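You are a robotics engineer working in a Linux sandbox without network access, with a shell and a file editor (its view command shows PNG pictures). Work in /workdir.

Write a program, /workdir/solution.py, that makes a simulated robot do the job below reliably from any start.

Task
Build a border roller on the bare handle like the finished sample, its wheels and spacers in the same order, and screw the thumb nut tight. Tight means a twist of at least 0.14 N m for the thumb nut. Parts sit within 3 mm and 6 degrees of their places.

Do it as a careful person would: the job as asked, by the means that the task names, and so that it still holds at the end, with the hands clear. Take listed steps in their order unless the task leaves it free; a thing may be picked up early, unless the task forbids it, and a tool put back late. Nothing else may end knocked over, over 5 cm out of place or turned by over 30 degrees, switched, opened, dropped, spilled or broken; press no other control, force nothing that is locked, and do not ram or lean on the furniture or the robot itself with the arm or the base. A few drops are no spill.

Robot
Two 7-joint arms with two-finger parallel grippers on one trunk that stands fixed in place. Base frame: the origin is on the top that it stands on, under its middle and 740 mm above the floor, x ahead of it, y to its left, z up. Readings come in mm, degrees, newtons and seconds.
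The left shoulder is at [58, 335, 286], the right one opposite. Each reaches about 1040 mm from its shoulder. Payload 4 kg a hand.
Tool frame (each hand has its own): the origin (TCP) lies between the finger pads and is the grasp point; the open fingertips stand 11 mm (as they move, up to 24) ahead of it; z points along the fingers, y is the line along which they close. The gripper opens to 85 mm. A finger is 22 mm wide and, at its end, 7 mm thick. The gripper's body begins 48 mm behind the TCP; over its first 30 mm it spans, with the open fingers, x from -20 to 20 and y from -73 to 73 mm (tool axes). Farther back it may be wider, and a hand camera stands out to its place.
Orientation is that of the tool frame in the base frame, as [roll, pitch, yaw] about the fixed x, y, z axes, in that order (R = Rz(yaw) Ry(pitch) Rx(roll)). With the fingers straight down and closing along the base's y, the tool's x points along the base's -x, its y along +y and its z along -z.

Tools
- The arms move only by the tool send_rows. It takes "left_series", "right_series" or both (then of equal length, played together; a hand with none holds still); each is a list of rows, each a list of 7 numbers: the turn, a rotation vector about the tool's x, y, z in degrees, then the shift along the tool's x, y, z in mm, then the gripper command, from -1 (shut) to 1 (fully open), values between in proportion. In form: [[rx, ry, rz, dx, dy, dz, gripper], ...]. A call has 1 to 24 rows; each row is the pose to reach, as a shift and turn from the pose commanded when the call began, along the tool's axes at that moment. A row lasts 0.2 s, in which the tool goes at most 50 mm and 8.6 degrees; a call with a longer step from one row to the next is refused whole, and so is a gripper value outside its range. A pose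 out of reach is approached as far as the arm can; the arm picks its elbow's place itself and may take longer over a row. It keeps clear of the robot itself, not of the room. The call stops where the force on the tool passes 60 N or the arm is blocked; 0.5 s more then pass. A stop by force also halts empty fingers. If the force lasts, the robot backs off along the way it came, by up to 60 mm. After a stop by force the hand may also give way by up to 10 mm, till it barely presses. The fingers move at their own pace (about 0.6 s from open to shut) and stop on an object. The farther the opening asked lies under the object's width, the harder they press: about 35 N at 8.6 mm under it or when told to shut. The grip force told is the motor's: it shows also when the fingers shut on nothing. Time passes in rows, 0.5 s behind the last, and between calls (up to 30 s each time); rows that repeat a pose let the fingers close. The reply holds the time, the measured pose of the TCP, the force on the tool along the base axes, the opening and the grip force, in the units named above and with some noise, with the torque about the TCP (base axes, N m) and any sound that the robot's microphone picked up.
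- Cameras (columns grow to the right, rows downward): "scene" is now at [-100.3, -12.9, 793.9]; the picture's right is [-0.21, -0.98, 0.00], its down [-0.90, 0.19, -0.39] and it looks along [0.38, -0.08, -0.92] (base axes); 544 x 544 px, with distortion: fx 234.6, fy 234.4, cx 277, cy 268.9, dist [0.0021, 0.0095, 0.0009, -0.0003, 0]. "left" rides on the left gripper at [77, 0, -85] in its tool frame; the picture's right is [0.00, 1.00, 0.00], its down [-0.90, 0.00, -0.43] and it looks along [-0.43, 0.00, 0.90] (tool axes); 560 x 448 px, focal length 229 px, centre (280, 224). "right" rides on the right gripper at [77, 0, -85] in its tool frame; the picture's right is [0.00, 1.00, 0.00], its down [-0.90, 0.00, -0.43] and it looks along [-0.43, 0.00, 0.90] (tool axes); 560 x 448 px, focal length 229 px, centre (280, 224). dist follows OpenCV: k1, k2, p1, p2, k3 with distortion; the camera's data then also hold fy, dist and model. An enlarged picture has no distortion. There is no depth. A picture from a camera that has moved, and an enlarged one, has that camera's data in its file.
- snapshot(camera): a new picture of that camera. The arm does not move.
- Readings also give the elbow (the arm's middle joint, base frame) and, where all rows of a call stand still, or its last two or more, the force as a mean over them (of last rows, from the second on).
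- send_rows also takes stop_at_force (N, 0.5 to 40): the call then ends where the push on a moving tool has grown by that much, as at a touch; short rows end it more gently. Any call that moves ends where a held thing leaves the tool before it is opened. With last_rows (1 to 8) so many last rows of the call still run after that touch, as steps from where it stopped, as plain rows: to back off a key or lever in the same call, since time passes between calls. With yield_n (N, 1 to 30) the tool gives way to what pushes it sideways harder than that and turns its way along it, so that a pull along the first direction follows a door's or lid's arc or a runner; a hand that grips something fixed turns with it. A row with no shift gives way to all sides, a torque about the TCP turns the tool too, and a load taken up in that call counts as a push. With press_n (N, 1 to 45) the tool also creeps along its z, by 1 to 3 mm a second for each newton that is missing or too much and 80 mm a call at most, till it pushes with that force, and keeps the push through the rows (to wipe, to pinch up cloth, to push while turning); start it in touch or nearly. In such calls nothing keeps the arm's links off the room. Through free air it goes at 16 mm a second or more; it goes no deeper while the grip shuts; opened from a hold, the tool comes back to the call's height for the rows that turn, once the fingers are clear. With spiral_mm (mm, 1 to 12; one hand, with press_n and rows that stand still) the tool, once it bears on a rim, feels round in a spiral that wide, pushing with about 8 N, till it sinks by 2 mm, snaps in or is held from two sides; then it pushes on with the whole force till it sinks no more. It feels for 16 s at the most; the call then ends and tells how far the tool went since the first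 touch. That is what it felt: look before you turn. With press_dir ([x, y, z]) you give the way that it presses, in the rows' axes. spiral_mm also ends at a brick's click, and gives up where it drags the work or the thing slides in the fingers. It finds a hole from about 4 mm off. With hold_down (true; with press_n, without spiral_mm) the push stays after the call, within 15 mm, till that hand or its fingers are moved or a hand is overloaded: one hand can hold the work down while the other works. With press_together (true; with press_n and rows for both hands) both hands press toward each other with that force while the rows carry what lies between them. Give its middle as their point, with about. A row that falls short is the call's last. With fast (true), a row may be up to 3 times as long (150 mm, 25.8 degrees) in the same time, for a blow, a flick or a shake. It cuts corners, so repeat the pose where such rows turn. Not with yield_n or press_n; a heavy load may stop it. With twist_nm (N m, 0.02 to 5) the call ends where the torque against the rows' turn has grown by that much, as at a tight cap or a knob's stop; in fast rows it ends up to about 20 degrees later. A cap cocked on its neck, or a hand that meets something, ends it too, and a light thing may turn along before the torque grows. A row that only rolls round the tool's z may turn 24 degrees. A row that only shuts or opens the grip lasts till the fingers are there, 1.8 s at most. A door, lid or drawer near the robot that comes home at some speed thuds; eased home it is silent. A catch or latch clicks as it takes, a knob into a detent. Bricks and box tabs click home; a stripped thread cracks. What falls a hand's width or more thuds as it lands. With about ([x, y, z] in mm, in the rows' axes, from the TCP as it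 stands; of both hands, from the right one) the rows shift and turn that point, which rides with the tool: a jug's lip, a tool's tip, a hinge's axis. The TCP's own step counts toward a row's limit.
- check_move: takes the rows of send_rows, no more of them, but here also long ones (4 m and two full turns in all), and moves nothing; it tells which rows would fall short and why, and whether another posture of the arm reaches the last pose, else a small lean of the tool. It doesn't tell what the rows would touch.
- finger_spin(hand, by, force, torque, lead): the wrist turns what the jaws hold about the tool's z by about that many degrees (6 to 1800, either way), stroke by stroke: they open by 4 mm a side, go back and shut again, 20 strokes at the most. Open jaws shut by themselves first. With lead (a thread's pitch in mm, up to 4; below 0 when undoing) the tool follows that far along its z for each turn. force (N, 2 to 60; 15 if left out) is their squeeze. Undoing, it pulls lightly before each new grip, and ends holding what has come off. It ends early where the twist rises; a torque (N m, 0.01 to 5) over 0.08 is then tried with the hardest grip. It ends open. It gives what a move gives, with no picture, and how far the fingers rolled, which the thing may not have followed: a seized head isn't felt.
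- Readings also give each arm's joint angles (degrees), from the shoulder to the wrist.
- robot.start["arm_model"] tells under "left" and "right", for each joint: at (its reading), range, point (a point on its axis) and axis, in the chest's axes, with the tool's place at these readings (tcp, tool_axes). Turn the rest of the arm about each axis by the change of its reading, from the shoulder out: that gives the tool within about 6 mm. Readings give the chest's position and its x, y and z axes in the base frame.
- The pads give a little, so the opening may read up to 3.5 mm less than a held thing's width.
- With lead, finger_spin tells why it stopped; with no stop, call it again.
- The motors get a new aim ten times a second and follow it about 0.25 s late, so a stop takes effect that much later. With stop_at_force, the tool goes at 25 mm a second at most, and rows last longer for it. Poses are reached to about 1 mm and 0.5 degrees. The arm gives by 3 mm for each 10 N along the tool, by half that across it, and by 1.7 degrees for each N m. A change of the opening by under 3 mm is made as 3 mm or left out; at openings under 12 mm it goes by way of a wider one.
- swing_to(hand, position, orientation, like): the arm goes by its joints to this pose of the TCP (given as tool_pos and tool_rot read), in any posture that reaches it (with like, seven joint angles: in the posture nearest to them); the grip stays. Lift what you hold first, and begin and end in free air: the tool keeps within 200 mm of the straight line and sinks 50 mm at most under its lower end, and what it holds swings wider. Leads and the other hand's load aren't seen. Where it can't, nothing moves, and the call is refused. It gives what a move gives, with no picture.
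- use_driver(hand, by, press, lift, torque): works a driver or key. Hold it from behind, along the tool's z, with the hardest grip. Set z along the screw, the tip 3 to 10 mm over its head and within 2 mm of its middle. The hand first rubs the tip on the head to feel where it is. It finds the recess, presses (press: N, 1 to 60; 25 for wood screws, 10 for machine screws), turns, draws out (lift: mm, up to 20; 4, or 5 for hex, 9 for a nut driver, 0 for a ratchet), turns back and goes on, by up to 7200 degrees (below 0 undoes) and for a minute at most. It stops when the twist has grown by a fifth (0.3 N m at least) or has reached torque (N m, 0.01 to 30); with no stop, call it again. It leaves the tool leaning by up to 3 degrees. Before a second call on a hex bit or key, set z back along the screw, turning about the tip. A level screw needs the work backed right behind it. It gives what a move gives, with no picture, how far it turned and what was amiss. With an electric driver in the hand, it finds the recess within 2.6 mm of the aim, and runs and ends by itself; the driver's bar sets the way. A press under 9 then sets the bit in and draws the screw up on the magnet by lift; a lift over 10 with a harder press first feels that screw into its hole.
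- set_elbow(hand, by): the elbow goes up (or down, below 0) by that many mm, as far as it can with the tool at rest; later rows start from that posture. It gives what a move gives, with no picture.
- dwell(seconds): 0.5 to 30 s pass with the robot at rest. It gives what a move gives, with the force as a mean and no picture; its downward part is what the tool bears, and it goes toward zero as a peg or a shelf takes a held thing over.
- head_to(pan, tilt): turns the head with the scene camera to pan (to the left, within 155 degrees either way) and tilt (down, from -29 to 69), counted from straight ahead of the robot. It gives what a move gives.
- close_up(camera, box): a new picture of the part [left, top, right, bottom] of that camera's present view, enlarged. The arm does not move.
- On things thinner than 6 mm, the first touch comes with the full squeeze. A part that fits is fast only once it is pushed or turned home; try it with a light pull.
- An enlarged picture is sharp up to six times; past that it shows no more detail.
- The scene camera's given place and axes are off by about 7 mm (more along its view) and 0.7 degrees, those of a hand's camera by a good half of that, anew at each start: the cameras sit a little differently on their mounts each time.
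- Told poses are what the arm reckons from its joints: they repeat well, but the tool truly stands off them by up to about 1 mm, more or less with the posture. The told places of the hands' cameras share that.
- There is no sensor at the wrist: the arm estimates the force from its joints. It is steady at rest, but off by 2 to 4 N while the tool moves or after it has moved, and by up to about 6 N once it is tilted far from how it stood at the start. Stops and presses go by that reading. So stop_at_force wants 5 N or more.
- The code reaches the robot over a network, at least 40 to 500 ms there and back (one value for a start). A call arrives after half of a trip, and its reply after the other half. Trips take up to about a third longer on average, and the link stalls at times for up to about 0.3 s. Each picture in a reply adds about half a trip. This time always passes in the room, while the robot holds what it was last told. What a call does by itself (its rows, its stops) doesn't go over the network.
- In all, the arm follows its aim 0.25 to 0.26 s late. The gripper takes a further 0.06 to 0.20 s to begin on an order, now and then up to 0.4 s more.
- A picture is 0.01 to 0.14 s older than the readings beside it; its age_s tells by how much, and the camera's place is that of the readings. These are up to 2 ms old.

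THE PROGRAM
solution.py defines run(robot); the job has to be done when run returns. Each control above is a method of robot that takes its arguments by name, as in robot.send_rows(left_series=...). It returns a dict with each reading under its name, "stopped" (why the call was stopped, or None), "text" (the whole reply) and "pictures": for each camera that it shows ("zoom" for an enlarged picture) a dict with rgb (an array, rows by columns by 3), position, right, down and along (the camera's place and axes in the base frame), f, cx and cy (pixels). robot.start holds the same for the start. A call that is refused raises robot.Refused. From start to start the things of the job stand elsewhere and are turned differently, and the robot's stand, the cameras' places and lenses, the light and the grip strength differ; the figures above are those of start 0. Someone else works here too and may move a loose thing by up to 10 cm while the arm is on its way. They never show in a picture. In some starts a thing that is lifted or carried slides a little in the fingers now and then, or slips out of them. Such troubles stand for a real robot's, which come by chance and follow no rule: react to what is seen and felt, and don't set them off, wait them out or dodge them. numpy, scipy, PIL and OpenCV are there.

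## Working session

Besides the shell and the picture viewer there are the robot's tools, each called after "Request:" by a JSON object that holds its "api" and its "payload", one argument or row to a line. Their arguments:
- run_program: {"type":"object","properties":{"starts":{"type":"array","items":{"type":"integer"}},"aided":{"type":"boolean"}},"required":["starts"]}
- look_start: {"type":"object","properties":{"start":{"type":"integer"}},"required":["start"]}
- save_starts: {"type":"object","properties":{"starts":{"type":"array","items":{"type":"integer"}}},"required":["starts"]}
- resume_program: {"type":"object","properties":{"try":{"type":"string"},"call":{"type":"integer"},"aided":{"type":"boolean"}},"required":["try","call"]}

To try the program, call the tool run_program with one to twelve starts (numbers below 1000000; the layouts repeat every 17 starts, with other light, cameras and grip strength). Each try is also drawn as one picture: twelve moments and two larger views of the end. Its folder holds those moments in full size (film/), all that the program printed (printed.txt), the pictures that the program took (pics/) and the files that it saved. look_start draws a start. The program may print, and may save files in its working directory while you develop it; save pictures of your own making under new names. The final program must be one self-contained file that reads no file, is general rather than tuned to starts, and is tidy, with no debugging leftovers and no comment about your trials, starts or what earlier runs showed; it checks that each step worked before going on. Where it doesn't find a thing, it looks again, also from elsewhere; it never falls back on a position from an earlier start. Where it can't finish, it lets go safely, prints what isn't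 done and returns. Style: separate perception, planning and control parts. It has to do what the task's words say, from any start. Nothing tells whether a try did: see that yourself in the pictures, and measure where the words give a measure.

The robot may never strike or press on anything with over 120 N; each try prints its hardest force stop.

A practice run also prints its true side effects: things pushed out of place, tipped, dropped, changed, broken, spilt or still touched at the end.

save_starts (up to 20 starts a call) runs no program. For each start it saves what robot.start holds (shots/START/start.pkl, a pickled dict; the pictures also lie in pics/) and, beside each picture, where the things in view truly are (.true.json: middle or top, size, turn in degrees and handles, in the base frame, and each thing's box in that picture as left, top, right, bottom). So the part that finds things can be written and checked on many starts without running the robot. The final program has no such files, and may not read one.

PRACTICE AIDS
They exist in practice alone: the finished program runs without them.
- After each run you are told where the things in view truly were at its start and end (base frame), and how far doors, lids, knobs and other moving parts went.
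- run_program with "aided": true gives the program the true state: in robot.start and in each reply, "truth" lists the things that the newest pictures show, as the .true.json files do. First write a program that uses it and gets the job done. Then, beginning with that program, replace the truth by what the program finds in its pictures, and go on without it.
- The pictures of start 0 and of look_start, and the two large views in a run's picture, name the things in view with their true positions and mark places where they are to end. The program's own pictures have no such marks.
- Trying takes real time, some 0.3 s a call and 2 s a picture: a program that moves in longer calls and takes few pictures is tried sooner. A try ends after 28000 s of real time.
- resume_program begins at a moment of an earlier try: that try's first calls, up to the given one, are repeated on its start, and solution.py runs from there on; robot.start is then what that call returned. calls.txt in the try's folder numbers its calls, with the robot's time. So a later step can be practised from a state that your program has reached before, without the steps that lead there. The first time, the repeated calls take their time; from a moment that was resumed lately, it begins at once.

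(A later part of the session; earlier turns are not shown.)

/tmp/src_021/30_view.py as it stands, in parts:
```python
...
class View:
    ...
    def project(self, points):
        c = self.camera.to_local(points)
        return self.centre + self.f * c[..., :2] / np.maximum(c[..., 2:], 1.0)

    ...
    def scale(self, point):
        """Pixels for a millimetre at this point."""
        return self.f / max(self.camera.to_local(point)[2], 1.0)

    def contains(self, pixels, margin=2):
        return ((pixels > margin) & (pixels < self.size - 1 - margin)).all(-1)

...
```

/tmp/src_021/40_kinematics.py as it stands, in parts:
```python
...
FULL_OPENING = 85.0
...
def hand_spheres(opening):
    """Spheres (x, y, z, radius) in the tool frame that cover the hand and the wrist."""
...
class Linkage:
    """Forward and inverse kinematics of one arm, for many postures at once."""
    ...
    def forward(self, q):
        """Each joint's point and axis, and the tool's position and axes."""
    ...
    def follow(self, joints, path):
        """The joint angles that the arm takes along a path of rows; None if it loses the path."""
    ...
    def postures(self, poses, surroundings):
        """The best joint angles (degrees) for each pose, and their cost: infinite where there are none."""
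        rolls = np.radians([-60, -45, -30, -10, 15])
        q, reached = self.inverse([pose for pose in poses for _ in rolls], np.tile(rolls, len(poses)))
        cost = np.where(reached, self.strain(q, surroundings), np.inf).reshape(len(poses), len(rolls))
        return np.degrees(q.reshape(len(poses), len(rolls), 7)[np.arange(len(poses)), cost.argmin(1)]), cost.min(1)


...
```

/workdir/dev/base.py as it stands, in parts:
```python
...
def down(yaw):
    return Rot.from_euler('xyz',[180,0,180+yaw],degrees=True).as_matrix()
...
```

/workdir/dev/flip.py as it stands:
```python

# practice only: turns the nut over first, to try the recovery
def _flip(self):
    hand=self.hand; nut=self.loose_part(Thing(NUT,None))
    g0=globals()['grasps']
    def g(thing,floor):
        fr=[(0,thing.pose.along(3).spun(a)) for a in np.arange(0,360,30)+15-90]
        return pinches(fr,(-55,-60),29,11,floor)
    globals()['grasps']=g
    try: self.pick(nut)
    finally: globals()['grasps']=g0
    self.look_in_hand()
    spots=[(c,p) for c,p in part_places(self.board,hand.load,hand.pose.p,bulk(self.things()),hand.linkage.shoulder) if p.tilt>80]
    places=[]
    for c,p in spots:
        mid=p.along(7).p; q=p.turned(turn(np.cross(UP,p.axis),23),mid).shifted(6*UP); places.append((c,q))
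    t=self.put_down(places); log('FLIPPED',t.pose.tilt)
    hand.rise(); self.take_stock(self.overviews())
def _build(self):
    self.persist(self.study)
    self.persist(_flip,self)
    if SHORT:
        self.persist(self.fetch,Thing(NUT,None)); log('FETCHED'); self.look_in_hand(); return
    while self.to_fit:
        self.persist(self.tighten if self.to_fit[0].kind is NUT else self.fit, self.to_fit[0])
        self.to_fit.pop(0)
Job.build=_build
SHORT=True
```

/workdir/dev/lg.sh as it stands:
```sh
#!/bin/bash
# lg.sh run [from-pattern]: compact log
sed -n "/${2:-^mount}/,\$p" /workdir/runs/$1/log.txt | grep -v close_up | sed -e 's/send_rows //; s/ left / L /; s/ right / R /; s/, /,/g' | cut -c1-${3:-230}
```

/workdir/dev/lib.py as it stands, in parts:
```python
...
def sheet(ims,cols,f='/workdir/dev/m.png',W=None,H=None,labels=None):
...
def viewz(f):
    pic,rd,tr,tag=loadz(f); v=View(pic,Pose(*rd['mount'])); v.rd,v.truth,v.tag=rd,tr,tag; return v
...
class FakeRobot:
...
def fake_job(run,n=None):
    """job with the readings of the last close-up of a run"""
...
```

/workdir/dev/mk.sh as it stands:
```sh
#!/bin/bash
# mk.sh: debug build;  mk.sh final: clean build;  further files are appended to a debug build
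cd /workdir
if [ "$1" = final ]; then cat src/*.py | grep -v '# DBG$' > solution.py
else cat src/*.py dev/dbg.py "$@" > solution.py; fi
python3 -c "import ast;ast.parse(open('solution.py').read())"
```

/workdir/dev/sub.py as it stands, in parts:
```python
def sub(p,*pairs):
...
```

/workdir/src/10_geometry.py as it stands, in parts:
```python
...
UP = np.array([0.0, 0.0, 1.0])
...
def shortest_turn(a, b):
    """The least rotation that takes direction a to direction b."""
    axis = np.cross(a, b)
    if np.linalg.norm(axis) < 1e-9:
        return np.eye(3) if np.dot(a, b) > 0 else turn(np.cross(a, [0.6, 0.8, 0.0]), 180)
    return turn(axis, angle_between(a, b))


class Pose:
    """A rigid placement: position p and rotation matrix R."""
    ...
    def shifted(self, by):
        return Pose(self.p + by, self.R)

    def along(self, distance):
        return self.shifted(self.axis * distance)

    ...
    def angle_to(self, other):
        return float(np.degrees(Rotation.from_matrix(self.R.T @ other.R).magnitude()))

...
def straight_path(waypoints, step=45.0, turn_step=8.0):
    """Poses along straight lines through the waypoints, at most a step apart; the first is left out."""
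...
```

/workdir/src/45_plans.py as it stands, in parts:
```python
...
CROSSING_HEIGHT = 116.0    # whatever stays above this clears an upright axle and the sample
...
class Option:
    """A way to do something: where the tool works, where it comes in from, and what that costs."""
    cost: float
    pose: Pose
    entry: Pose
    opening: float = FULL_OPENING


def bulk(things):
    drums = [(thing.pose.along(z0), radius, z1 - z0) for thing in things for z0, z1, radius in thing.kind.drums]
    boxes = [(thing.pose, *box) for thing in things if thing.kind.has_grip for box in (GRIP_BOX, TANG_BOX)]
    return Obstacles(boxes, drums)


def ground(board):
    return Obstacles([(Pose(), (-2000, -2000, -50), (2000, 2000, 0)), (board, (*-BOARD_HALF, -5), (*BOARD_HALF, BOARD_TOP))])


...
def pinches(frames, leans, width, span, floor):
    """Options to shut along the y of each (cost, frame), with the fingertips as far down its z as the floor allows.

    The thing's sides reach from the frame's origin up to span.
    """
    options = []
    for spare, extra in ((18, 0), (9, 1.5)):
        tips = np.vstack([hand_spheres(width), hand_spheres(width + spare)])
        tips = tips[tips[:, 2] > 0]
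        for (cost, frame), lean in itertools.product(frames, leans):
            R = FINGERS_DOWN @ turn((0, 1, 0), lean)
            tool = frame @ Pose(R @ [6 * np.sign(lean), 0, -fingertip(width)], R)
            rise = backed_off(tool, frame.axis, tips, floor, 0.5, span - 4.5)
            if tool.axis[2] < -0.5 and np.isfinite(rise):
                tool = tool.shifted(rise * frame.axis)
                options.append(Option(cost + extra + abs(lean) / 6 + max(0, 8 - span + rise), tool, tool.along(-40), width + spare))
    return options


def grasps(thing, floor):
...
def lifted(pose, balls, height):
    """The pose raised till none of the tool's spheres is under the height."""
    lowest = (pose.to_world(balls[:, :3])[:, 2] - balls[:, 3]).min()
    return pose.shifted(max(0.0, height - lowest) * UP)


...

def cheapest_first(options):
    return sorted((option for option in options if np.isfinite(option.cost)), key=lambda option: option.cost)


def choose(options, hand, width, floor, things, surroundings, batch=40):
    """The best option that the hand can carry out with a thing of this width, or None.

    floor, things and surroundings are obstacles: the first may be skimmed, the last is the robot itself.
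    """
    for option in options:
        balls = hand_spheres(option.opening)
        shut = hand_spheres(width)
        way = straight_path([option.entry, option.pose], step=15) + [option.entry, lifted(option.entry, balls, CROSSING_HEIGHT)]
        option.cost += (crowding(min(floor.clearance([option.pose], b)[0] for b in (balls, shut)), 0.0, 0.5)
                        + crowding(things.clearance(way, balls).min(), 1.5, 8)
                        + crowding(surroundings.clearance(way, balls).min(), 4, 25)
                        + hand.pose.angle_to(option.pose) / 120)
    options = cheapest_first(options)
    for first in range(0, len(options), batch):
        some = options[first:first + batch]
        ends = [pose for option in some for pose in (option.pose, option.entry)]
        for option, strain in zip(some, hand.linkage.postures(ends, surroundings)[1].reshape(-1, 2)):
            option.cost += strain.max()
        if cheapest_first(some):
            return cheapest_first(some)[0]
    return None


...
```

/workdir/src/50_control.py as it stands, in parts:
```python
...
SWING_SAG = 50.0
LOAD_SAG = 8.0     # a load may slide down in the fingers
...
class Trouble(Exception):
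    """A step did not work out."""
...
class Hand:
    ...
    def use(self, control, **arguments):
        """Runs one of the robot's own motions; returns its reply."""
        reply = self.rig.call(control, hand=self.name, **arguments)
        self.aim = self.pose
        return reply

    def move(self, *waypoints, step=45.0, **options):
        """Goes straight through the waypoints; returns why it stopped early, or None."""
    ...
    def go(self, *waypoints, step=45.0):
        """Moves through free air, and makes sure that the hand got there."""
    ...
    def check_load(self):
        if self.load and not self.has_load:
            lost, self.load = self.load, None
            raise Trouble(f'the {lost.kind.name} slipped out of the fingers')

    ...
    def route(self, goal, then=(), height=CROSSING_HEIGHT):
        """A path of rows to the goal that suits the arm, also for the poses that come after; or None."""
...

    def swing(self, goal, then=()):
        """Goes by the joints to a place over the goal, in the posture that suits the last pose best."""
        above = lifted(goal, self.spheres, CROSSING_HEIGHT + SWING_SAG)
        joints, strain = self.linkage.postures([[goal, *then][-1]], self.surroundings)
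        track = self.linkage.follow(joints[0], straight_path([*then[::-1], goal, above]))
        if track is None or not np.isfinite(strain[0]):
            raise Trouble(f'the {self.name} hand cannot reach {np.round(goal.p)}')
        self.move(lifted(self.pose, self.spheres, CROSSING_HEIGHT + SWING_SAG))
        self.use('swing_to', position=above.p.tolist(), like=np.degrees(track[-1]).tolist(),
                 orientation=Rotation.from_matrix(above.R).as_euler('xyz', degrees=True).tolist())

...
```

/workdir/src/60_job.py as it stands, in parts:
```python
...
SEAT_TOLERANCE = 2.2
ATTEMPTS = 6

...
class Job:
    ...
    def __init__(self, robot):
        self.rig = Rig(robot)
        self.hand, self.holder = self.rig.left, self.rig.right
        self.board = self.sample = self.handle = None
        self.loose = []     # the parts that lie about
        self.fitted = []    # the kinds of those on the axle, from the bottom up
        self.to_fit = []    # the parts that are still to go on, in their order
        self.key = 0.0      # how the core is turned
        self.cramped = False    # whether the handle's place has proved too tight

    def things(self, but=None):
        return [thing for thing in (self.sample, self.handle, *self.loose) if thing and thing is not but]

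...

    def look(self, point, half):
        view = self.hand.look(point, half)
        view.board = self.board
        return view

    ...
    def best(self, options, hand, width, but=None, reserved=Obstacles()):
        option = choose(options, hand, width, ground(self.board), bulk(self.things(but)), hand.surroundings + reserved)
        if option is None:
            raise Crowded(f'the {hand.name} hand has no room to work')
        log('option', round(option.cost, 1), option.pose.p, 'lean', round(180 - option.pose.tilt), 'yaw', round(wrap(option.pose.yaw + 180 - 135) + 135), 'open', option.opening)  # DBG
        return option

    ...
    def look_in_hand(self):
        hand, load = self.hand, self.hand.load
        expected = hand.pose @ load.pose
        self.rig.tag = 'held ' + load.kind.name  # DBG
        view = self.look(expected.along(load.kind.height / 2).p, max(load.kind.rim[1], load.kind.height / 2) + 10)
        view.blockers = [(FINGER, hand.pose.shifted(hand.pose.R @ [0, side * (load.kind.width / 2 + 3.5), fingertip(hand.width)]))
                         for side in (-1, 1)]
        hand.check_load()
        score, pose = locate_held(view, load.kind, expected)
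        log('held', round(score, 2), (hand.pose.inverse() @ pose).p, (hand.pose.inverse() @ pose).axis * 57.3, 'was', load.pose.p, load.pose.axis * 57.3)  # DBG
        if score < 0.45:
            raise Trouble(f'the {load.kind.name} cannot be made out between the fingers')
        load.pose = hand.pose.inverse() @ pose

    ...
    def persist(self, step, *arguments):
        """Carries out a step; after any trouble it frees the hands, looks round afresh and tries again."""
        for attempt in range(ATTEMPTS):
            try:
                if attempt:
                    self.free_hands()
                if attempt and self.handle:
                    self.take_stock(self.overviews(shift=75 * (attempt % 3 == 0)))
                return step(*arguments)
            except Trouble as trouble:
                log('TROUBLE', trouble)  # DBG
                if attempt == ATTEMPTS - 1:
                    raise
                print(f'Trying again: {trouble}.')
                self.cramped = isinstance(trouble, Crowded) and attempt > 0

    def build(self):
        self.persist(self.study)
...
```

```bash
cd /workdir; dev/lg.sh 024_start14 "^option" 250 | grep -v "^   " | head -50; grep -h "swing_to" runs/02[0-3]*/log.txt | wc -l;  grep "REFUSED" runs/02[0-3]*/log.txt | head
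```

```text
option 9.6 [477.31  18.54  30.64] lean 55 yaw 65 open 47
# 28 75.4 L  [463.4,-11.5,146.4] [179.9,55.0,-115.2] F [0.1,1.8,0.1] T [-0.03,-0.02,0.37] w 85.1 0.2 q [58,63,-10,58,48,102,40] 
again thumb nut (0.89,array([483.71, 32.66,  8.  ]),0.0,49.3)
option 9.4 [476.71  18.1   30.64] lean 55 yaw 64 open 47
# 30 77.9 L  [463.0,-12.1,53.8] [-179.8,55.1,-115.5] F [1.2,0.7,1.2] T [-0.04,0.2,0.51] w 47.2 0.0 q [59,71,-10,58,48,95,35] 
again thumb nut (0.88,array([483.82, 32.99,  8.05]),0.0,49.4)
# 32 79.5 L  [468.6,2.2,43.2] [-180.0,55.0,-115.6] F [-0.6,0.4,1.8] T [0.0,-0.03,0.3] w 47.2 0.1 q [58,71,-9,61,49,93,34] 
# 33 81.2 L {'stop_at_force': 7.0} [477.0,18.8,30.1] [180.0,55.0,-115.7] F [0.0,0.1,1.0] T [-0.06,-0.1,0.43] w 47.2 0.1 q [56,71,-9,64,49,90,33] 
# 34 82.9 L  [476.6,18.4,30.8] [-180.0,55.0,-115.6] F [0.6,0.3,1.3] T [-0.03,-0.1,0.37] w 28.8 26.6 q [56,71,-9,64,49,90,33] 
# 35 84.1 L  [476.3,18.7,62.5] [179.9,54.9,-115.7] F [0.7,1.1,1.0] T [-0.09,0.13,0.3] w 28.8 26.0 q [56,68,-9,65,49,92,34] 
held 0.28 [ 38.36  -2.19 -14.72] [-46.83   2.54 -32.92] was [ 9.3  -0.2  26.38] [-46.93  -0.01 -32.87]
TROUBLE the thumb nut cannot be made out between the fingers
# 37 86.5 L  [476.6,18.7,145.8] [179.9,55.0,-115.7] F [1.2,-1.2,-0.3] T [0.23,0.16,0.44] w 28.8 26.9 q [56,60,-9,65,48,97,40] 
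option 3.2 [407.21  82.12  30.72] lean 55 yaw 105 open 45
# 39 92.5 L  [407.6,81.7,55.6] [179.9,55.0,-75.2] F [-0.3,0.6,0.5] T [0.05,0.11,0.51] w 28.8 26.0 q [48,71,-6,58,25,104,17] 
# 40 96.0 L {'stop_at_force': 7.0} [407.8,81.8,30.8] [179.9,55.2,-75.1] F [-0.6,-0.7,4.3] T [0.07,0.1,0.57] w 28.8 26.8 q [48,73,-6,57,25,103,17] 
# 41 97.8 L  [407.7,81.7,29.6] [179.9,55.2,-75.1] F [0.7,-0.7,1.3] T [-0.07,0.09,0.63] w 45.2 0.0 q [48,73,-6,56,25,103,17] 
# 42 98.8 L  [412.2,61.4,43.3] [179.9,55.0,-75.1] F [-0.3,0.0,0.1] T [0.07,0.1,0.37] w 45.2 0.1 q [49,74,-6,51,24,107,18] 
# 43 100.8 L  [412.2,62.3,146.4] [-180.0,54.8,-75.0] F [1.2,0.1,0.5] T [-0.02,0.07,0.51] w 45.2 0.1 q [49,65,-6,52,25,115,21] 
# 44 102.1 L  [412.4,62.8,195.8] [-180.0,54.8,-75.0] F [-0.7,-0.7,0.3] T [0.17,-0.02,0.32] w 85.1 0.0 q [54,61,9,51,18,117,30] 
# 45 107.3 swing_to L  [576.6,313.5,300.2] [180.0,-0.2,-134.7] F [0.6,-2.1,1.2] T [0.34,0.09,0.11] w 85.1 0.0 q [-21,36,-44,67,24,86,116] 
# 46 108.3 L  [575.5,313.8,299.8] [-179.7,0.2,-135.2] F [0.8,-0.5,2.6] T [0.26,0.05,-0.03] w 85.1 0.0 q [-21,35,-44,68,24,85,116] 
# 48 110.7 L  [466.0,204.4,299.5] [180.0,0.1,-135.1] F [-1.1,-1.7,0.9] T [0.25,-0.19,0.19] w 85.1 0.1 q [-16,23,-48,87,18,78,101] 
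# 50 113.2 L  [356.6,95.0,299.2] [180.0,0.1,-135.1] F [-0.2,-0.8,-0.5] T [0.18,0.0,0.16] w 85.1 0.1 q [-1,17,-52,95,14,75,82] 
# 52 115.6 L  [246.9,-15.2,298.8] [179.9,0.0,-135.1] F [0.3,-1.9,1.5] T [0.23,0.06,0.07] w 85.1 0.0 q [23,20,-53,92,16,76,57] 
# 54 118.0 L  [137.6,-124.5,299.6] [180.0,0.0,-135.1] F [0.0,-1.0,0.6] T [0.12,0.01,-0.02] w 85.1 0.1 q [50,29,-50,80,22,81,36] 
stock 
option 11.8 [407.45  81.69  30.64] lean 55 yaw 105 open 47
# 56 139.1 L  [138.1,-124.5,299.5] [180.0,0.0,-135.1] F [0.5,-1.3,0.3] T [0.14,0.05,0.02] w 85.1 0.0 q [50,29,-50,80,22,81,36] 
# 57 155.4 swing_to L  [415.1,51.9,195.3] [180.0,54.6,-75.0] F [0.6,-1.0,0.5] T [0.23,0.1,0.54] w 85.1 0.0 q [61,64,30,48,-175,-118,-140] 
# 58 156.6 L  [416.1,50.2,145.8] [-179.7,55.1,-74.7] F [-0.6,1.6,-0.2] T [0.0,0.06,0.34] w 85.1 0.0 q [61,68,29,48,-176,-114,-142] 
again thumb nut (0.92,array([403.22, 96.5 ,  8.  ]),0.0,30.0)
option 11.2 [407.41  80.89  30.64] lean 55 yaw 105 open 47
# 60 158.7 L  [415.4,51.9,196.3] [-179.5,54.7,-75.1] F [-0.6,-0.5,1.2] T [0.0,-0.05,0.3] w 47.2 0.0 q [62,64,32,48,-175,-117,-139] 
# 61 168.3 swing_to L  [415.1,50.5,195.3] [-179.3,54.8,-74.5] F [0.6,1.0,-0.2] T [-0.04,0.06,0.55] w 47.2 0.1 q [-120,-66,-146,46,-176,-118,-136] 
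# 62 169.8 L  [415.6,49.6,53.2] [-180.0,55.0,-75.1] F [0.0,-0.4,1.3] T [0.01,0.04,0.41] w 47.2 0.2 q [-123,-76,-156,46,-175,-107,-146] 
again thumb nut (0.86,array([403.45, 96.65,  8.04]),0.0,30.5)
# 64 171.5 L  [411.8,63.8,43.8] [179.7,54.8,-74.8] F [0.1,-2.2,-0.1] T [0.32,0.07,0.36] w 47.2 0.1 q [-123,-75,-156,51,-176,-104,-146] 
# 65 173.3 L {'stop_at_force': 7.0} [407.6,80.7,30.7] [179.7,54.8,-74.8] F [-0.1,-1.1,2.2] T [-0.06,-0.28,0.43] w 47.2 0.1 q [-122,-75,-155,56,-176,-99,-146] 
# 66 175.1 L  [408.0,80.8,31.0] [179.8,54.8,-74.7] F [0.7,-0.5,2.7] T [0.12,-0.23,0.45] w 28.8 26.3 q [-122,-75,-155,56,-176,-99,-146] 
# 67 176.4 L  [407.2,81.3,62.5] [179.7,54.9,-74.8] F [0.2,-1.8,1.9] T [-0.1,0.04,0.32] w 28.8 27.3 q [-122,-72,-155,57,-175,-101,-146] 
held 0.49 [ 2.06 -0.35 39.23] [-48.79   0.28 -30.05] was [ 9.26  0.12 26.71] [-46.82   0.11 -33.04]
option 31.9 [406.15  85.45  52.73] lean 55 yaw 300 open 45
# 69 179.1 L  [407.2,81.0,196.1] [179.7,55.0,-74.7] F [-0.7,0.3,-0.3] T [0.02,-0.08,0.43] w 28.8 26.7 q [-122,-60,-154,56,-170,-112,-140] 
# 70 swing_to REFUSED swing_to was refused: it found no way there; nothing moved
TROUBLE swing_to was refused: it found no way there; nothing moved
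option 19.9 [400.97  77.27  38.3 ] lean 58 yaw 105 open 45
# 72 181.9 L  [407.1,81.0,195.9] [179.8,55.1,-74.7] F [-1.0,-0.1,0.3] T [-0.04,-0.13,0.36] w 28.8 27.0 q [-122,-60,-154,56,-170,-112,-140] 
# 73 swing_to REFUSED swing_to was refused: it found no way there; nothing moved
TROUBLE swing_to was refused: it found no way there; nothing moved
20
```

```bash
cd /workdir; grep "swing_to" runs/02[0-3]*/log.txt | sed -e 's/ F \[.*q \[/ q [/; s/runs.//; s/log.txt:# //' | cut -c1-170; sed -n '/# 71 /,$p' runs/024_start14/log.txt | head -0; python3 - <<'E'
exec(open('/workdir/dev/lib.py').read())
r=FakeRobot(14); L=Linkage(r.start,'left'); print(np.degrees(L.limits).T)
j,vs=fake_job('024_start14',n=0)
goal=Pose([415.1,51.9,146],Rotation.from_euler('xyz',[180,55,-75],degrees=True).as_matrix()); last=Pose([407.45,81.69,30.64],goal.R)
q,st=L.postures([last],j.hand.surroundings); print(q,st)
tr=L.follow(q[0],straight_path([last,last.along(-40),goal,goal.shifted(50*UP)])); print(np.degrees(tr[-1]), L.forward(tr[-1])[0][0,3])
E
```

```text
020_start0/158 262.6 swing_to left  [383.7, 60.1, 191.9] [180.0, -27.8, -145.5] q [-6, 42, -50, 92, 5, 68, 106] 
020_start0/202 336.8 swing_to left  [333.4, -21.2, 190.0] [-179.6, 10.2, 84.4] q [41, 22, -7, 104, -7, 48, -127] 
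020_start1/46 101.1 swing_to left  [208.8, -66.5, 189.0] [179.7, 49.9, -150.0] q [77, 48, -34, 88, 53, 99, 24] 
020_start4/202 429.0 swing_to left  [415.9, 101.6, 188.1] [179.9, 0.3, 114.0] q [44, 23, 16, 102, -8, 56, -139] 
021_start0/159 312.6 swing_to left  [370.6, 69.7, 191.8] [-179.8, -28.3, -145.5] q [-8, 40, -50, 95, 3, 67, 107] 
021_start0/203 382.4 swing_to left  [160.6, -203.8, 182.7] [-179.9, 10.1, 137.5] q [55, 42, -49, 86, 43, 64, 109] heard: thud | stopped (left hand): the held thing left t
021_start0/206 390.1 swing_to left  [541.5, 279.8, 300.4] [179.9, -0.1, -134.4] q [-21, 32, -46, 75, 22, 83, 110] 
021_start1/45 111.1 swing_to left  [208.3, -66.6, 188.5] [-179.9, 49.9, -150.1] q [77, 48, -34, 88, 53, 99, 24] 
021_start10/278 581.2 swing_to left  [306.9, 61.6, 190.5] [179.8, 20.0, 63.1] q [-11, 24, -54, 116, 0, 44, -103] 
021_start14/31 76.8 swing_to left  [230.6, 114.1, 177.7] [-179.2, -3.9, -53.7] q [-14, 30, -90, 129, 40, 55, -46] 
021_start15/46 113.1 swing_to left  [233.0, 18.1, 176.6] [179.9, -0.1, 135.6] q [18, 28, -59, 113, 29, 56, 133] 
021_start5/200 330.0 swing_to left  [413.4, 50.9, 191.3] [-179.6, -27.7, 177.8] q [3, 57, -61, 70, 24, 94, 123] 
022_start12/339 621.3 swing_to right  [257.8, -11.0, 178.8] [-180.0, 19.7, -128.7] q [1, 30, -81, 128, 61, 45, 110] 
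022_start12/395 752.9 swing_to right  [257.5, -11.1, 189.1] [-179.8, 20.0, -129.1] q [-1, 30, -84, 127, 59, 46, 111] 
022_start12/434 1030.4 swing_to right  [379.9, -469.9, 300.1] [179.9, 0.1, 119.8] q [-50, 8, -30, 100, 4, 73, 139] 
022_start22/2 4.1 swing_to right  [379.9, -470.6, 300.1] [179.9, 0.1, 119.9] q [-51, 9, -31, 100, 5, 73, 139] 
022_start6/11 19.7 swing_to left  [241.7, -22.6, 300.1] [-180.0, 0.0, -134.9] q [30, 18, -44, 92, 13, 75, 59] 
023_start2/72 138.7 swing_to left  [440.5, 95.4, 180.7] [179.9, -45.0, -135.1] q [-18, 55, -51, 82, -2, 75, 111] 
023_start4/122 276.9 swing_to left  [571.1, 229.9, 180.1] [-179.9, -45.0, -135.2] q [-19, 68, -48, 45, 6, 104, 120] 
023_start6/11 18.9 swing_to left  [240.9, -23.3, 299.5] [180.0, -0.2, -135.1] q [29, 18, -45, 92, 13, 75, 59] 
[[-175. -126. -175.    2. -175. -117. -175.]
 [ 175.  126.  175.  145.  175.  117.  175.]]
[[56.08 73.22 15.   57.37 10.08 99.59 27.14]] [0.72]
[ 56.62  63.15  16.34  46.81  13.43 119.11  33.87] [271.45  18.93 474.3 ]
```

```bash
cd /workdir; for r in runs/02[0-2]*; do grep -A1 "close_up left held" $r/log.txt | grep -v "^--" | paste - - | awk '{k=$6; for(i=7;i<=NF;i++) if($i=="held"){print k,$(i+1); break}}'; done | python3 -c "
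import sys,collections,numpy as np
D=collections.defaultdict(list)
for l in sys.stdin: k,z=l.split(); D[k].append(float(z))
for k,x in D.items(): x=np.sort(x); print(k,len(x),x[:8],np.median(x))"; grep -h TROUBLE runs/02[0-2]*/log.txt | sort | uniq -c | sort -rn
```

```text
core 29 [0.42 0.69 0.72 0.73 0.74 0.74 0.75 0.75] 0.8
wheel 62 [0.56 0.56 0.61 0.67 0.67 0.68 0.69 0.7 ] 0.755
spacer 43 [0.27 0.65 0.65 0.66 0.67 0.68 0.7  0.7 ] 0.74
end 20 [0.75 0.76 0.76 0.77 0.79 0.79 0.79 0.8 ] 0.81
thumb 22 [0.65 0.69 0.81 0.82 0.84 0.85 0.85 0.85] 0.86
     11 TROUBLE the wheel slipped out of the fingers
     11 TROUBLE the thumb nut slipped out of the fingers
     10 TROUBLE the spacer slipped out of the fingers
      8 TROUBLE the handle is not where it was
      7 TROUBLE the right hand has no room to work
      6 TROUBLE the core slipped out of the fingers
      5 TROUBLE the end collar slipped out of the fingers
      4 TROUBLE the wheel is not where it was
      4 TROUBLE the core is nowhere in sight
      4 TROUBLE the core is not where it was
      3 TROUBLE the left hand has no room to work
      3 TROUBLE the handle slipped out of the fingers
      2 TROUBLE the nut does not get tight
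      1 TROUBLE the thumb nut is nowhere in sight
      1 TROUBLE the thumb nut is not on the axle
      1 TROUBLE the spacer is not where it was
      1 TROUBLE the spacer does not slide on
      1 TROUBLE the spacer cannot be made out between the fingers
      1 TROUBLE the left hand was stopped: dropped
      1 TROUBLE the left hand stopped in row 7 (left hand): the held thing left the tool; the commanded pose is now the measured one
      1 TROUBLE the end collar is not where it was
      1 TROUBLE the core cannot be made out between the fingers
```

```bash
cd /workdir; cat > /tmp/e11.py <<'E'
import sys; sys.path.insert(0,'dev')
from sub import sub
sub('50_control.py',
(("    def swing(self, goal","    def look(self"),'''    def way_up(self, pose):
        """Waypoints from a pose up to where the hand is free to swing, with its fingers down."""
        level = Pose(pose.p, shortest_turn(pose.axis, -UP) @ pose.R)
        return [lifted(pose, self.spheres, CROSSING_HEIGHT + LOAD_SAG), lifted(level, self.spheres, CROSSING_HEIGHT + SWING_SAG)]

    def swing(self, goal, then=()):
        """Goes by the joints to a place over the goal, in the posture that suits the last pose best; returns the way down."""
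        way = [*then[::-1], goal, *self.way_up(goal)]
        joints, _ = self.linkage.postures(way[:1], self.surroundings)
        track = self.linkage.follow(joints[0], straight_path(way))
        if track is None or not np.isfinite(self.linkage.strain(track, self.surroundings)).all():
            raise Trouble(f'the {self.name} hand cannot reach {np.round(goal.p)}')
        self.move(*self.way_up(self.pose))
        self.use('swing_to', position=way[-1].p.tolist(), like=np.degrees(track[-1]).tolist(),
                 orientation=Rotation.from_matrix(way[-1].R).as_euler('xyz', degrees=True).tolist())
        self.check_load()
        return [way[-2], goal]

    def travel(self, goal, then=(), height=CROSSING_HEIGHT):
        """Takes the hand over the things on the table to a pose, ready to go on through the poses in then."""
        self.go(*(self.route(goal, then, height) or self.swing(goal, then)))

'''))
sub('45_plans.py',
(("        ends = [pose for option in some","            option.cost += strain.max()"),'''        stations = [pose for option in some for pose in option.stations]
        for option, strain in zip(some, hand.linkage.postures(stations, surroundings)[1].reshape(len(some), -1)):
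'''),
("""    opening: float = FULL_OPENING

""","""    opening: float = FULL_OPENING

    @property
    def stations(self):
        return [lifted(self.entry, hand_spheres(self.opening), CROSSING_HEIGHT), self.entry, self.pose]

"""),
("""        balls = hand_spheres(option.opening)
        shut = hand_spheres(width)
        way = straight_path([option.entry, option.pose], step=15) + [option.entry, lifted(option.entry, balls, CROSSING_HEIGHT)]
""","""        balls, shut = hand_spheres(option.opening), hand_spheres(width)
        way = option.stations + straight_path([option.entry, option.pose], step=15)
"""),
("def cheapest_first(",'''def wary(options, doubted):
    """The options, dearer where they are like tool poses that have led to trouble."""
    for option, pose in itertools.product(options, doubted):
        option.cost += 4 * (np.linalg.norm(option.pose.p - pose.p) < 30 and option.pose.angle_to(pose) < 25)
    return options


def cheapest_first('''))
sub('60_job.py',
("""        self.cramped = False    # whether the handle's place has proved too tight
""","""        self.cramped = False    # whether the handle's place has proved too tight
        self.chosen = []    # the tool pose that was chosen last, if any
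        self.doubted = []   # those that have led to trouble in the present step
"""),
("""        option = choose(options, hand, width, ground(self.board), bulk(self.things(but)), hand.surroundings + reserved)
""","""        option = choose(wary(options, self.doubted), hand, width, ground(self.board), bulk(self.things(but)),
                        hand.surroundings + reserved)
"""),
("""        return option

    def best_grasp""","""        self.chosen = [option.pose]
        return option

    def best_grasp"""),
("""        for attempt in range(ATTEMPTS):
            try:
""","""        self.chosen, self.doubted = [], []
        for attempt in range(ATTEMPTS):
            try:
"""),
("""                self.cramped = isinstance(trouble, Crowded) and attempt > 0
""","""                self.cramped = isinstance(trouble, Crowded) and attempt > 0
                self.chosen, self.doubted = [], self.doubted + self.chosen
"""),
("if score < 0.45:","if score < 0.52:"),
("ATTEMPTS = 6","ATTEMPTS = 8"))
E
python3 /tmp/e11.py
python3 - <<'E'
s=open('/workdir/dev/flip.py').read()
s=s.replace("return pinches(fr,(-55,-60),29,11,floor)","return pinches(fr,(45,),29,11,floor)").replace("    self.look_in_hand()\n    spots","    spots").replace("23),mid).shifted(6*UP)","24),mid).shifted(14*UP)")
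open('/workdir/dev/flip.py','w').write(s)
E
dev/mk.sh dev/flip.py; grep -B3 -A6 "^option 130" runs/023_start6/log.txt | cut -c1-200;  grep  "^held\|^option" runs/023_start6/log.txt | head -4
```

```text
# 37 74.3 send_rows left  [460.7, 92.2, 64.6] [-180.0, -45.0, -163.2] F [0.7, -0.7, -1.8] T [0.02, 0.16, -0.19] w 28.8 23.5 q [-1, 72, -42, 60, 9, 91, 132] 
# 38 close_up left held thumb nut
held 0.8 [-8.21  1.09 25.98] [ 40.52  -1.07 -40.5 ] was [-8.09 -0.04 25.66] [ 40.59  -0.1  -40.45]
option 130.1 [445.68  70.62  86.03] lean 77 yaw 57 open 45
# 39 80.1 send_rows left  [446.0, 69.8, 110.9] [176.8, 77.3, -124.2] F [-1.6, 0.0, -0.5] T [-0.08, -0.32, -0.09] w 28.8 23.2 q [65, 69, -2, 77, 55, 99, 28] 
# 40 83.5 send_rows left {'stop_at_force': 7.0} [446.0, 71.0, 83.9] [176.5, 77.2, -124.4] F [-1.3, -0.8, 0.2] T [-0.27, -0.26, -0.07] w 28.8 23.4 q [65, 72, -2, 76, 55, 98, 26] 
# 41 84.9 send_rows left  [445.9, 70.7, 84.0] [176.6, 77.2, -124.3] F [-1.4, -0.7, 0.5] T [-0.24, -0.28, -0.1] w 45.6 0.0 q [65, 72, -2, 76, 55, 98, 26] 
# 42 85.8 send_rows left  [432.9, 49.5, 89.9] [176.4, 77.1, -124.5] F [-0.8, -0.2, -0.9] T [0.2, -0.23, -0.11] w 45.6 0.0 q [66, 72, -3, 72, 54, 100, 28] 
FLIPPED 122.0
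# 43 87.6 send_rows left  [433.1, 50.2, 193.8] [176.6, 77.1, -124.3] F [-2.2, 0.2, -2.0] T [0.26, -0.57, -0.41] w 45.6 0.1 q [66, 61, -3, 76, 55, 105, 34] 
option 8.5 [460.71  92.19  32.16] lean 45 yaw 16 open 47
option 7.7 [460.83  92.68  32.16] lean 45 yaw 16 open 47
held 0.8 [-8.21  1.09 25.98] [ 40.52  -1.07 -40.5 ] was [-8.09 -0.04 25.66] [ 40.59  -0.1  -40.45]
option 130.1 [445.68  70.62  86.03] lean 77 yaw 57 open 45
```

```bash
cd /workdir; sed -i 's/pinches(fr,(45,),/pinches(fr,(47,),/' dev/flip.py; dev/mk.sh dev/flip.py
```

```text
(no output)
```

Request:
{"api": "run_program", "payload": {
  "starts": [6,7,14],
  "aided": true
}}

```text
start 6: the program ran to its end; ended at 201 s after 99 calls; force stops 0; side effects: none; picture: runs/025_start6/film.png
truly, at the start (base frame, mm): roller handle middle [317.0, 107.0, 54.0], turned -147.0 degrees; roller core middle [367.0, 39.0, 40.0], turned 118.0 degrees; pink pattern wheel middle [582.0, 258.0, 15.0], turned -137.0 degrees; black spacer middle [134.0, -28.0, 13.0], turned -98.0 degrees; green pattern wheel middle [243.0, -163.0, 15.0], turned -122.0 degrees; black spacer middle [592.0, 159.0, 13.0], turned -32.0 degrees; yellow pattern wheel middle [172.0, 89.0, 7.0], turned 67.0 degrees; end collar middle [123.0, -200.0, 5.0], turned 147.0 degrees; thumb nut middle [448.0, 88.0, 15.0], turned -148.0 degrees; sample roller middle [486.0, 267.0, 56.0], turned 45.0 degrees; green t-shirt middle [416.0, 421.0, 23.0], its own corners (two of the hem, then the upper outer ends) [[493.0, 372.0, 2.0], [485.0, 464.0, 15.0], [439.0, 523.0, 11.0], [369.0, 325.0, 1.0]], the middle of its top edge [364.0, 520.0, 14.0], 24% lying open; roller parts board middle [371.0, 67.0, 4.0], turned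 45.0 degrees; lantern post middle [613.0, 542.0, 65.0], turned 45.0 degrees; lantern post middle [574.0, 581.0, 65.0], turned 45.0 degrees; lantern post middle [653.0, 582.0, 65.0], turned 45.0 degrees; lantern post middle [614.0, 621.0, 65.0], turned 45.0 degrees
truly, at the end (base frame, mm): roller handle middle [317.0, 107.0, 54.0], turned -147.0 degrees; roller core middle [367.0, 39.0, 40.0], turned 118.0 degrees; pink pattern wheel middle [582.0, 258.0, 15.0], turned -138.0 degrees; black spacer middle [134.0, -28.0, 13.0], turned -98.0 degrees; green pattern wheel middle [243.0, -163.0, 15.0], turned -122.0 degrees; black spacer middle [592.0, 159.0, 13.0], turned -32.0 degrees; yellow pattern wheel middle [172.0, 89.0, 7.0], turned 67.0 degrees; end collar middle [123.0, -200.0, 5.0], turned 147.0 degrees; thumb nut middle [466.0, 120.0, 15.0], turned -150.0 degrees; green t-shirt middle [416.0, 421.0, 23.0], its own corners (two of the hem, then the upper outer ends) [[493.0, 372.0, 2.0], [485.0, 464.0, 15.0], [439.0, 523.0, 11.0], [369.0, 325.0, 1.0]], the middle of its top edge [364.0, 520.0, 14.0], 24% lying open; sample roller middle [486.0, 267.0, 56.0], turned 45.0 degrees; lantern post middle [574.0, 581.0, 65.0], turned 45.0 degrees; lantern post middle [613.0, 542.0, 65.0], turned 45.0 degrees; purple lantern panel middle [558.0, 637.0, 57.0], turned 45.0 degrees; green lantern panel middle [534.0, 661.0, 57.0], turned 45.0 degrees; purple lantern panel middle [510.0, 685.0, 57.0], turned 45.0 degrees
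The roller is built like the sample, and its thumb nut is tight.

start 7: the program ran to its end; ended at 253 s after 110 calls; force stops 0; side effects: none; picture: runs/025_start7/film.png
truly, at the start (base frame, mm): roller handle middle [303.0, 58.0, 54.0], turned 139.0 degrees; roller core middle [423.0, -4.0, 40.0], turned 171.0 degrees; pink pattern wheel middle [502.0, 113.0, 15.0], turned 45.0 degrees; black spacer middle [145.0, -6.0, 11.0], turned -132.0 degrees; green pattern wheel middle [189.0, -226.0, 14.0], turned -179.0 degrees; black spacer middle [603.0, 148.0, 12.0], turned 180.0 degrees; yellow pattern wheel middle [237.0, 12.0, 15.0], turned -2.0 degrees; end collar middle [201.0, -92.0, 13.0], turned -76.0 degrees; thumb nut middle [407.0, 81.0, 15.0], turned 150.0 degrees; sample roller middle [486.0, 267.0, 56.0], turned 45.0 degrees; roller parts board middle [371.0, 67.0, 4.0], turned 45.0 degrees; green t-shirt middle [416.0, 422.0, 23.0], its own corners (two of the hem, then the upper outer ends) [[493.0, 373.0, 2.0], [485.0, 464.0, 15.0], [439.0, 523.0, 11.0], [369.0, 325.0, 1.0]], the middle of its top edge [364.0, 521.0, 14.0], 24% lying open
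truly, at the end (base frame, mm): roller handle middle [303.0, 58.0, 54.0], turned 139.0 degrees; roller core middle [423.0, -4.0, 40.0], turned 171.0 degrees; pink pattern wheel middle [502.0, 113.0, 15.0], turned 45.0 degrees; black spacer middle [145.0, -6.0, 11.0], turned -132.0 degrees; green pattern wheel middle [189.0, -226.0, 14.0], turned -178.0 degrees; black spacer middle [610.0, 141.0, 9.0], turned 177.0 degrees; yellow pattern wheel middle [237.0, 12.0, 15.0], turned -2.0 degrees; end collar middle [201.0, -92.0, 13.0], turned -76.0 degrees; thumb nut middle [401.0, 99.0, 15.0], turned -180.0 degrees; green t-shirt middle [416.0, 422.0, 23.0], its own corners (two of the hem, then the upper outer ends) [[493.0, 373.0, 2.0], [485.0, 464.0, 15.0], [439.0, 523.0, 11.0], [369.0, 325.0, 1.0]], the middle of its top edge [364.0, 521.0, 14.0], 24% lying open; sample roller middle [486.0, 267.0, 56.0], turned 45.0 degrees; lantern post middle [574.0, 581.0, 65.0], turned 45.0 degrees; lantern post middle [613.0, 542.0, 65.0], turned 45.0 degrees; purple lantern panel middle [558.0, 637.0, 57.0], turned 45.0 degrees; green lantern panel middle [534.0, 661.0, 57.0], turned 45.0 degrees; purple lantern panel middle [510.0, 685.0, 57.0], turned 45.0 degrees
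The roller is built like the sample, and its thumb nut is tight.

start 14: the program ran to its end; ended at 941 s after 326 calls; force stops 0; side effects: none; picture: runs/025_start14/film.png
truly, at the start (base frame, mm): roller handle middle [231.0, 115.0, 52.0], turned 126.0 degrees; roller core middle [177.0, 52.0, 36.0], turned -10.0 degrees; pink pattern wheel middle [502.0, 113.0, 15.0], turned 45.0 degrees; black spacer middle [275.0, -81.0, 13.0], turned 112.0 degrees; green pattern wheel middle [148.0, -215.0, 7.0], turned -140.0 degrees; black spacer middle [594.0, 194.0, 13.0], turned 105.0 degrees; yellow pattern wheel middle [344.0, 0.0, 15.0], turned -125.0 degrees; end collar middle [109.0, 5.0, 5.0], turned -166.0 degrees; thumb nut middle [484.0, 34.0, 15.0], turned -11.0 degrees; sample roller middle [486.0, 267.0, 56.0], turned 45.0 degrees; green t-shirt middle [416.0, 422.0, 23.0], its own corners (two of the hem, then the upper outer ends) [[493.0, 373.0, 2.0], [485.0, 464.0, 15.0], [439.0, 523.0, 11.0], [369.0, 325.0, 1.0]], the middle of its top edge [364.0, 521.0, 14.0], 24% lying open; roller parts board middle [371.0, 67.0, 4.0], turned 45.0 degrees; lantern post middle [613.0, 542.0, 65.0], turned 45.0 degrees; lantern post middle [574.0, 581.0, 65.0], turned 45.0 degrees; lantern post middle [653.0, 582.0, 65.0], turned 45.0 degrees; lantern post middle [614.0, 621.0, 65.0], turned 45.0 degrees
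truly, at the end (base frame, mm): roller handle middle [231.0, 115.0, 52.0], turned 126.0 degrees; roller core middle [177.0, 52.0, 36.0], turned -10.0 degrees; pink pattern wheel middle [502.0, 113.0, 15.0], turned 45.0 degrees; black spacer middle [275.0, -81.0, 13.0], turned 112.0 degrees; green pattern wheel middle [148.0, -215.0, 7.0], turned -140.0 degrees; black spacer middle [594.0, 194.0, 13.0], turned 105.0 degrees; yellow pattern wheel middle [344.0, 0.0, 15.0], turned -125.0 degrees; end collar middle [109.0, 5.0, 5.0], turned -166.0 degrees; thumb nut middle [392.0, 87.0, 23.0], turned 120.0 degrees; green t-shirt middle [416.0, 422.0, 23.0], its own corners (two of the hem, then the upper outer ends) [[493.0, 373.0, 2.0], [485.0, 464.0, 15.0], [439.0, 523.0, 11.0], [369.0, 325.0, 1.0]], the middle of its top edge [364.0, 521.0, 14.0], 24% lying open; sample roller middle [486.0, 267.0, 56.0], turned 45.0 degrees; lantern post middle [574.0, 581.0, 65.0], turned 45.0 degrees; lantern post middle [613.0, 542.0, 65.0], turned 45.0 degrees; purple lantern panel middle [558.0, 637.0, 57.0], turned 45.0 degrees; green lantern panel middle [534.0, 661.0, 57.0], turned 45.0 degrees; purple lantern panel middle [510.0, 685.0, 57.0], turned 45.0 degrees
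Trying again: the thumb nut is not where it was.
Trying again: the thumb nut is not where it was.
Trying again: the thumb nut is nowhere in sight.
Trying again: the thumb nut is nowhere in sight.
Trying again: the thumb nut is nowhere in sight.
Trying again: the thumb nut is nowhere in sight.
Trying again: the thumb nut is nowhere in sight.
Giving up: the thumb nut is nowhere in sight. Not done: fitting core, wheel, spacer, wheel, spacer, wheel, end collar, thumb nut; tightening the thumb nut.
```

```bash
cd /workdir; for s in 6 7 14; do grep -E "again|option|held|FLIP|FETCH|TROUBLE|swing" runs/025_start$s/log.txt | grep -v close_up| sed 's/array//' | cut -c1-130 | sed -n '/FLIPPED/,$p' | head -28; echo; done;  python3 - <<'E'
exec(open('/workdir/dev/lib.py').read())
ims=[];lb=[]
for f in sorted(glob.glob('runs/025_start14/z*.pkl')):
    v=viewz(f); t=[t for t in v.truth if t['name']=='thumb nut' and 60<t['tilt']<120]
    if not t: continue
    c=np.array(t[0]['centre']); u=v.project(c)
    if not v.contains(u,10): continue
    s=200/(50*v.scale(c)); M=np.array([[s,0,150-s*u[0]],[0,s,125-s*u[1]]]); ims.append(cv2.warpAffine(v.image,M,(300,250),flags=cv2.INTER_CUBIC).clip(0,255).astype(np.uint8)[:,:,::-1]); lb.append(f[-8:-4]+' '+v.tag)
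sheet(ims[:12],6,labels=lb)
E
```

```text
FLIPPED 114.0
# 46 103.7 swing_to left  [576.0, 315.6, 299.7] [180.0, -0.2, -135.0] F [-0.5, -1.7, -0.9] T [0.21, -0.35, -0.21] w 85.2 0.1 q [-2
option 0.1 [477.   117.56  34.93] lean 0 yaw 60 open 47
again thumb nut (0.8, ([477.12, 117.54,  22.01]), 180.0, 44.9)
option 73.8 [469.87 105.02  31.48] lean 50 yaw 60 open 47
again thumb nut (0.88, ([476.8 , 117.03,  22.01]), 180.0, 15.3)
held 0.6 [ 1.55  3.92 17.92] [50.56 -1.47 26.93] was [-2.03  0.24 17.41] [43.76 -0.13 36.99]
option 22.4 [491.92 137.63  38.07] lean 28 yaw 89 open 45
option 29.7 [487.74 106.46  35.96] lean 50 yaw 90 open 47
again thumb nut (0.9, ([491.99, 134.8 ,  23.56]), 89.9, -1.6)
option 28.8 [491.41 113.33  36.55] lean 50 yaw 88 open 47
again thumb nut (0.86, ([491.8 , 134.63,  22.9 ]), 89.8, -1.8)
held 0.85 [-3.62  0.35 24.25] [ 36.84   0.15 -43.89] was [-3.76 -0.54 24.49] [ 36.76   0.06 -43.95]
option 10.5 [497.33 129.45  32.88] lean 40 yaw 44 open 45
option 0.3 [487.74 120.93  38.91] lean 0 yaw 45 open 47
again thumb nut (0.93, ([487.71, 120.78,   9.44]), 0.1, -31.1)
option 0.0 [487.67 120.75  36.36] lean 0 yaw 44 open 47
again thumb nut (0.93, ([487.89, 120.81,   9.26]), 0.1, 29.0)
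FETCHED
held 0.91 [-0.36  0.67 26.98] [  0.01  -1.02 -57.29] was [ 0.15  0.16 26.94] [ -0.16   0.02 -57.3 ]
option 2.1 [466.42 120.56  34.97] lean 1 yaw 45 open 45

FLIPPED 114.0
# 43 115.3 swing_to left  [573.8, 314.0, 300.9] [179.7, 0.0, -135.0] F [1.5, 0.7, -2.7] T [-0.22, 0.25, 0.08] w 85.3 0.1 q [-21, 3
option 77.1 [436.51 101.25  31.48] lean 50 yaw 30 open 47
again thumb nut (0.72, ([424.31,  94.62,  22.  ]), 180.0, -15.2)
option 77.4 [433.66  99.99  33.19] lean 40 yaw 30 open 47
again thumb nut (0.77, ([424.47,  95.05,  22.01]), 180.0, 14.6)
held 0.69 [ 1.24 -1.29 15.85] [-36.51   0.14  44.16] was [ 1.47  0.4  15.84] [-36.83   0.16  43.89]
option 49.9 [352.81 121.31  34.14] lean 50 yaw 30 open 45
option 35.7 [375.28 132.76  39.8 ] lean 30 yaw 30 open 47
again thumb nut (0.73, ([362.93, 125.42,  22.79]), 91.5, -56.0)
option 35.9 [374.81 132.37  39.33] lean 30 yaw 30 open 47
again thumb nut (0.7, ([363.1 , 125.44,  22.61]), 91.2, -58.6)
held 0.8 [ 3.2  -0.98 22.05] [-49.96  -0.05 -28.06] was [ 3.8  -0.26 21.39] [-50.32   0.11 -27.4 ]
option 30.2 [364.98 137.51  40.74] lean 29 yaw -30 open 45
option 33.0 [371.31 132.71  36.06] lean 50 yaw 150 open 47
again thumb nut (0.76, ([353.71, 143.13,  23.11]), 90.0, -119.8)
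option 31.8 [372.34 132.46  36.1 ] lean 50 yaw 150 open 47
again thumb nut (0.75, ([354.02, 142.66,  23.55]), 90.5, -119.6)
held 0.82 [-3.51  0.21 24.53] [ 36.29   0.74 -44.34] was [-3.7   0.09 24.44] [ 36.78   0.05 -43.94]
option 9.9 [411.19 105.92  33.29] lean 39 yaw 43 open 45
option 0.3 [401.36  97.68  39.01] lean 0 yaw 45 open 47
again thumb nut (0.89, ([400.47,  96.55,   8.01]), 0.0, 27.6)
option 0.0 [400.47  96.55  34.93] lean 0 yaw 43 open 47
again thumb nut (0.92, ([400.38,  96.41,   8.55]), 0.1, 27.4)
FETCHED
held 0.87 [ 0.41 -1.12 26.8 ] [  0.09   1.54 -57.28] was [ 0.29  0.   26.55] [ -0.03   0.08 -57.3 ]
option 1.4 [401.4   98.28  34.9 ] lean 2 yaw 45 open 45

FLIPPED 114.0
option 74.4 [403.99  85.31  31.48] lean 50 yaw 89 open 47
again thumb nut (0.82, ([404.17,  99.06,  22.  ]), 180.0, 14.3)
option 73.8 [404.    84.58  31.47] lean 50 yaw 89 open 47
again thumb nut None
TROUBLE the thumb nut is not where it was
option 75.7 [404.04  85.19  31.48] lean 50 yaw 269 open 47
again thumb nut (0.77, ([404.07,  99.29,  22.  ]), 180.0, 14.4)
option 74.5 [403.93  84.82  31.48] lean 50 yaw 269 open 47
again thumb nut (0.79, ([404.14,  99.23,  22.01]), 180.0, 14.3)
held 0.76 [ 2.09  0.28 17.68] [-43.69   0.3   37.07] was [ 2.2  -0.31 17.66] [-43.83   0.13  36.91]
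option 36.8 [378.05  78.65  37.8 ] lean 40 yaw 30 open 45
option 32.3 [401.86  92.66  38.16] lean 40 yaw 30 open 47
again thumb nut None
TROUBLE the thumb nut is not where it was
TROUBLE the thumb nut is nowhere in sight
TROUBLE the thumb nut is nowhere in sight
TROUBLE the thumb nut is nowhere in sight
TROUBLE the thumb nut is nowhere in sight
TROUBLE the thumb nut is nowhere in sight
TROUBLE the thumb nut is nowhere in sight
```

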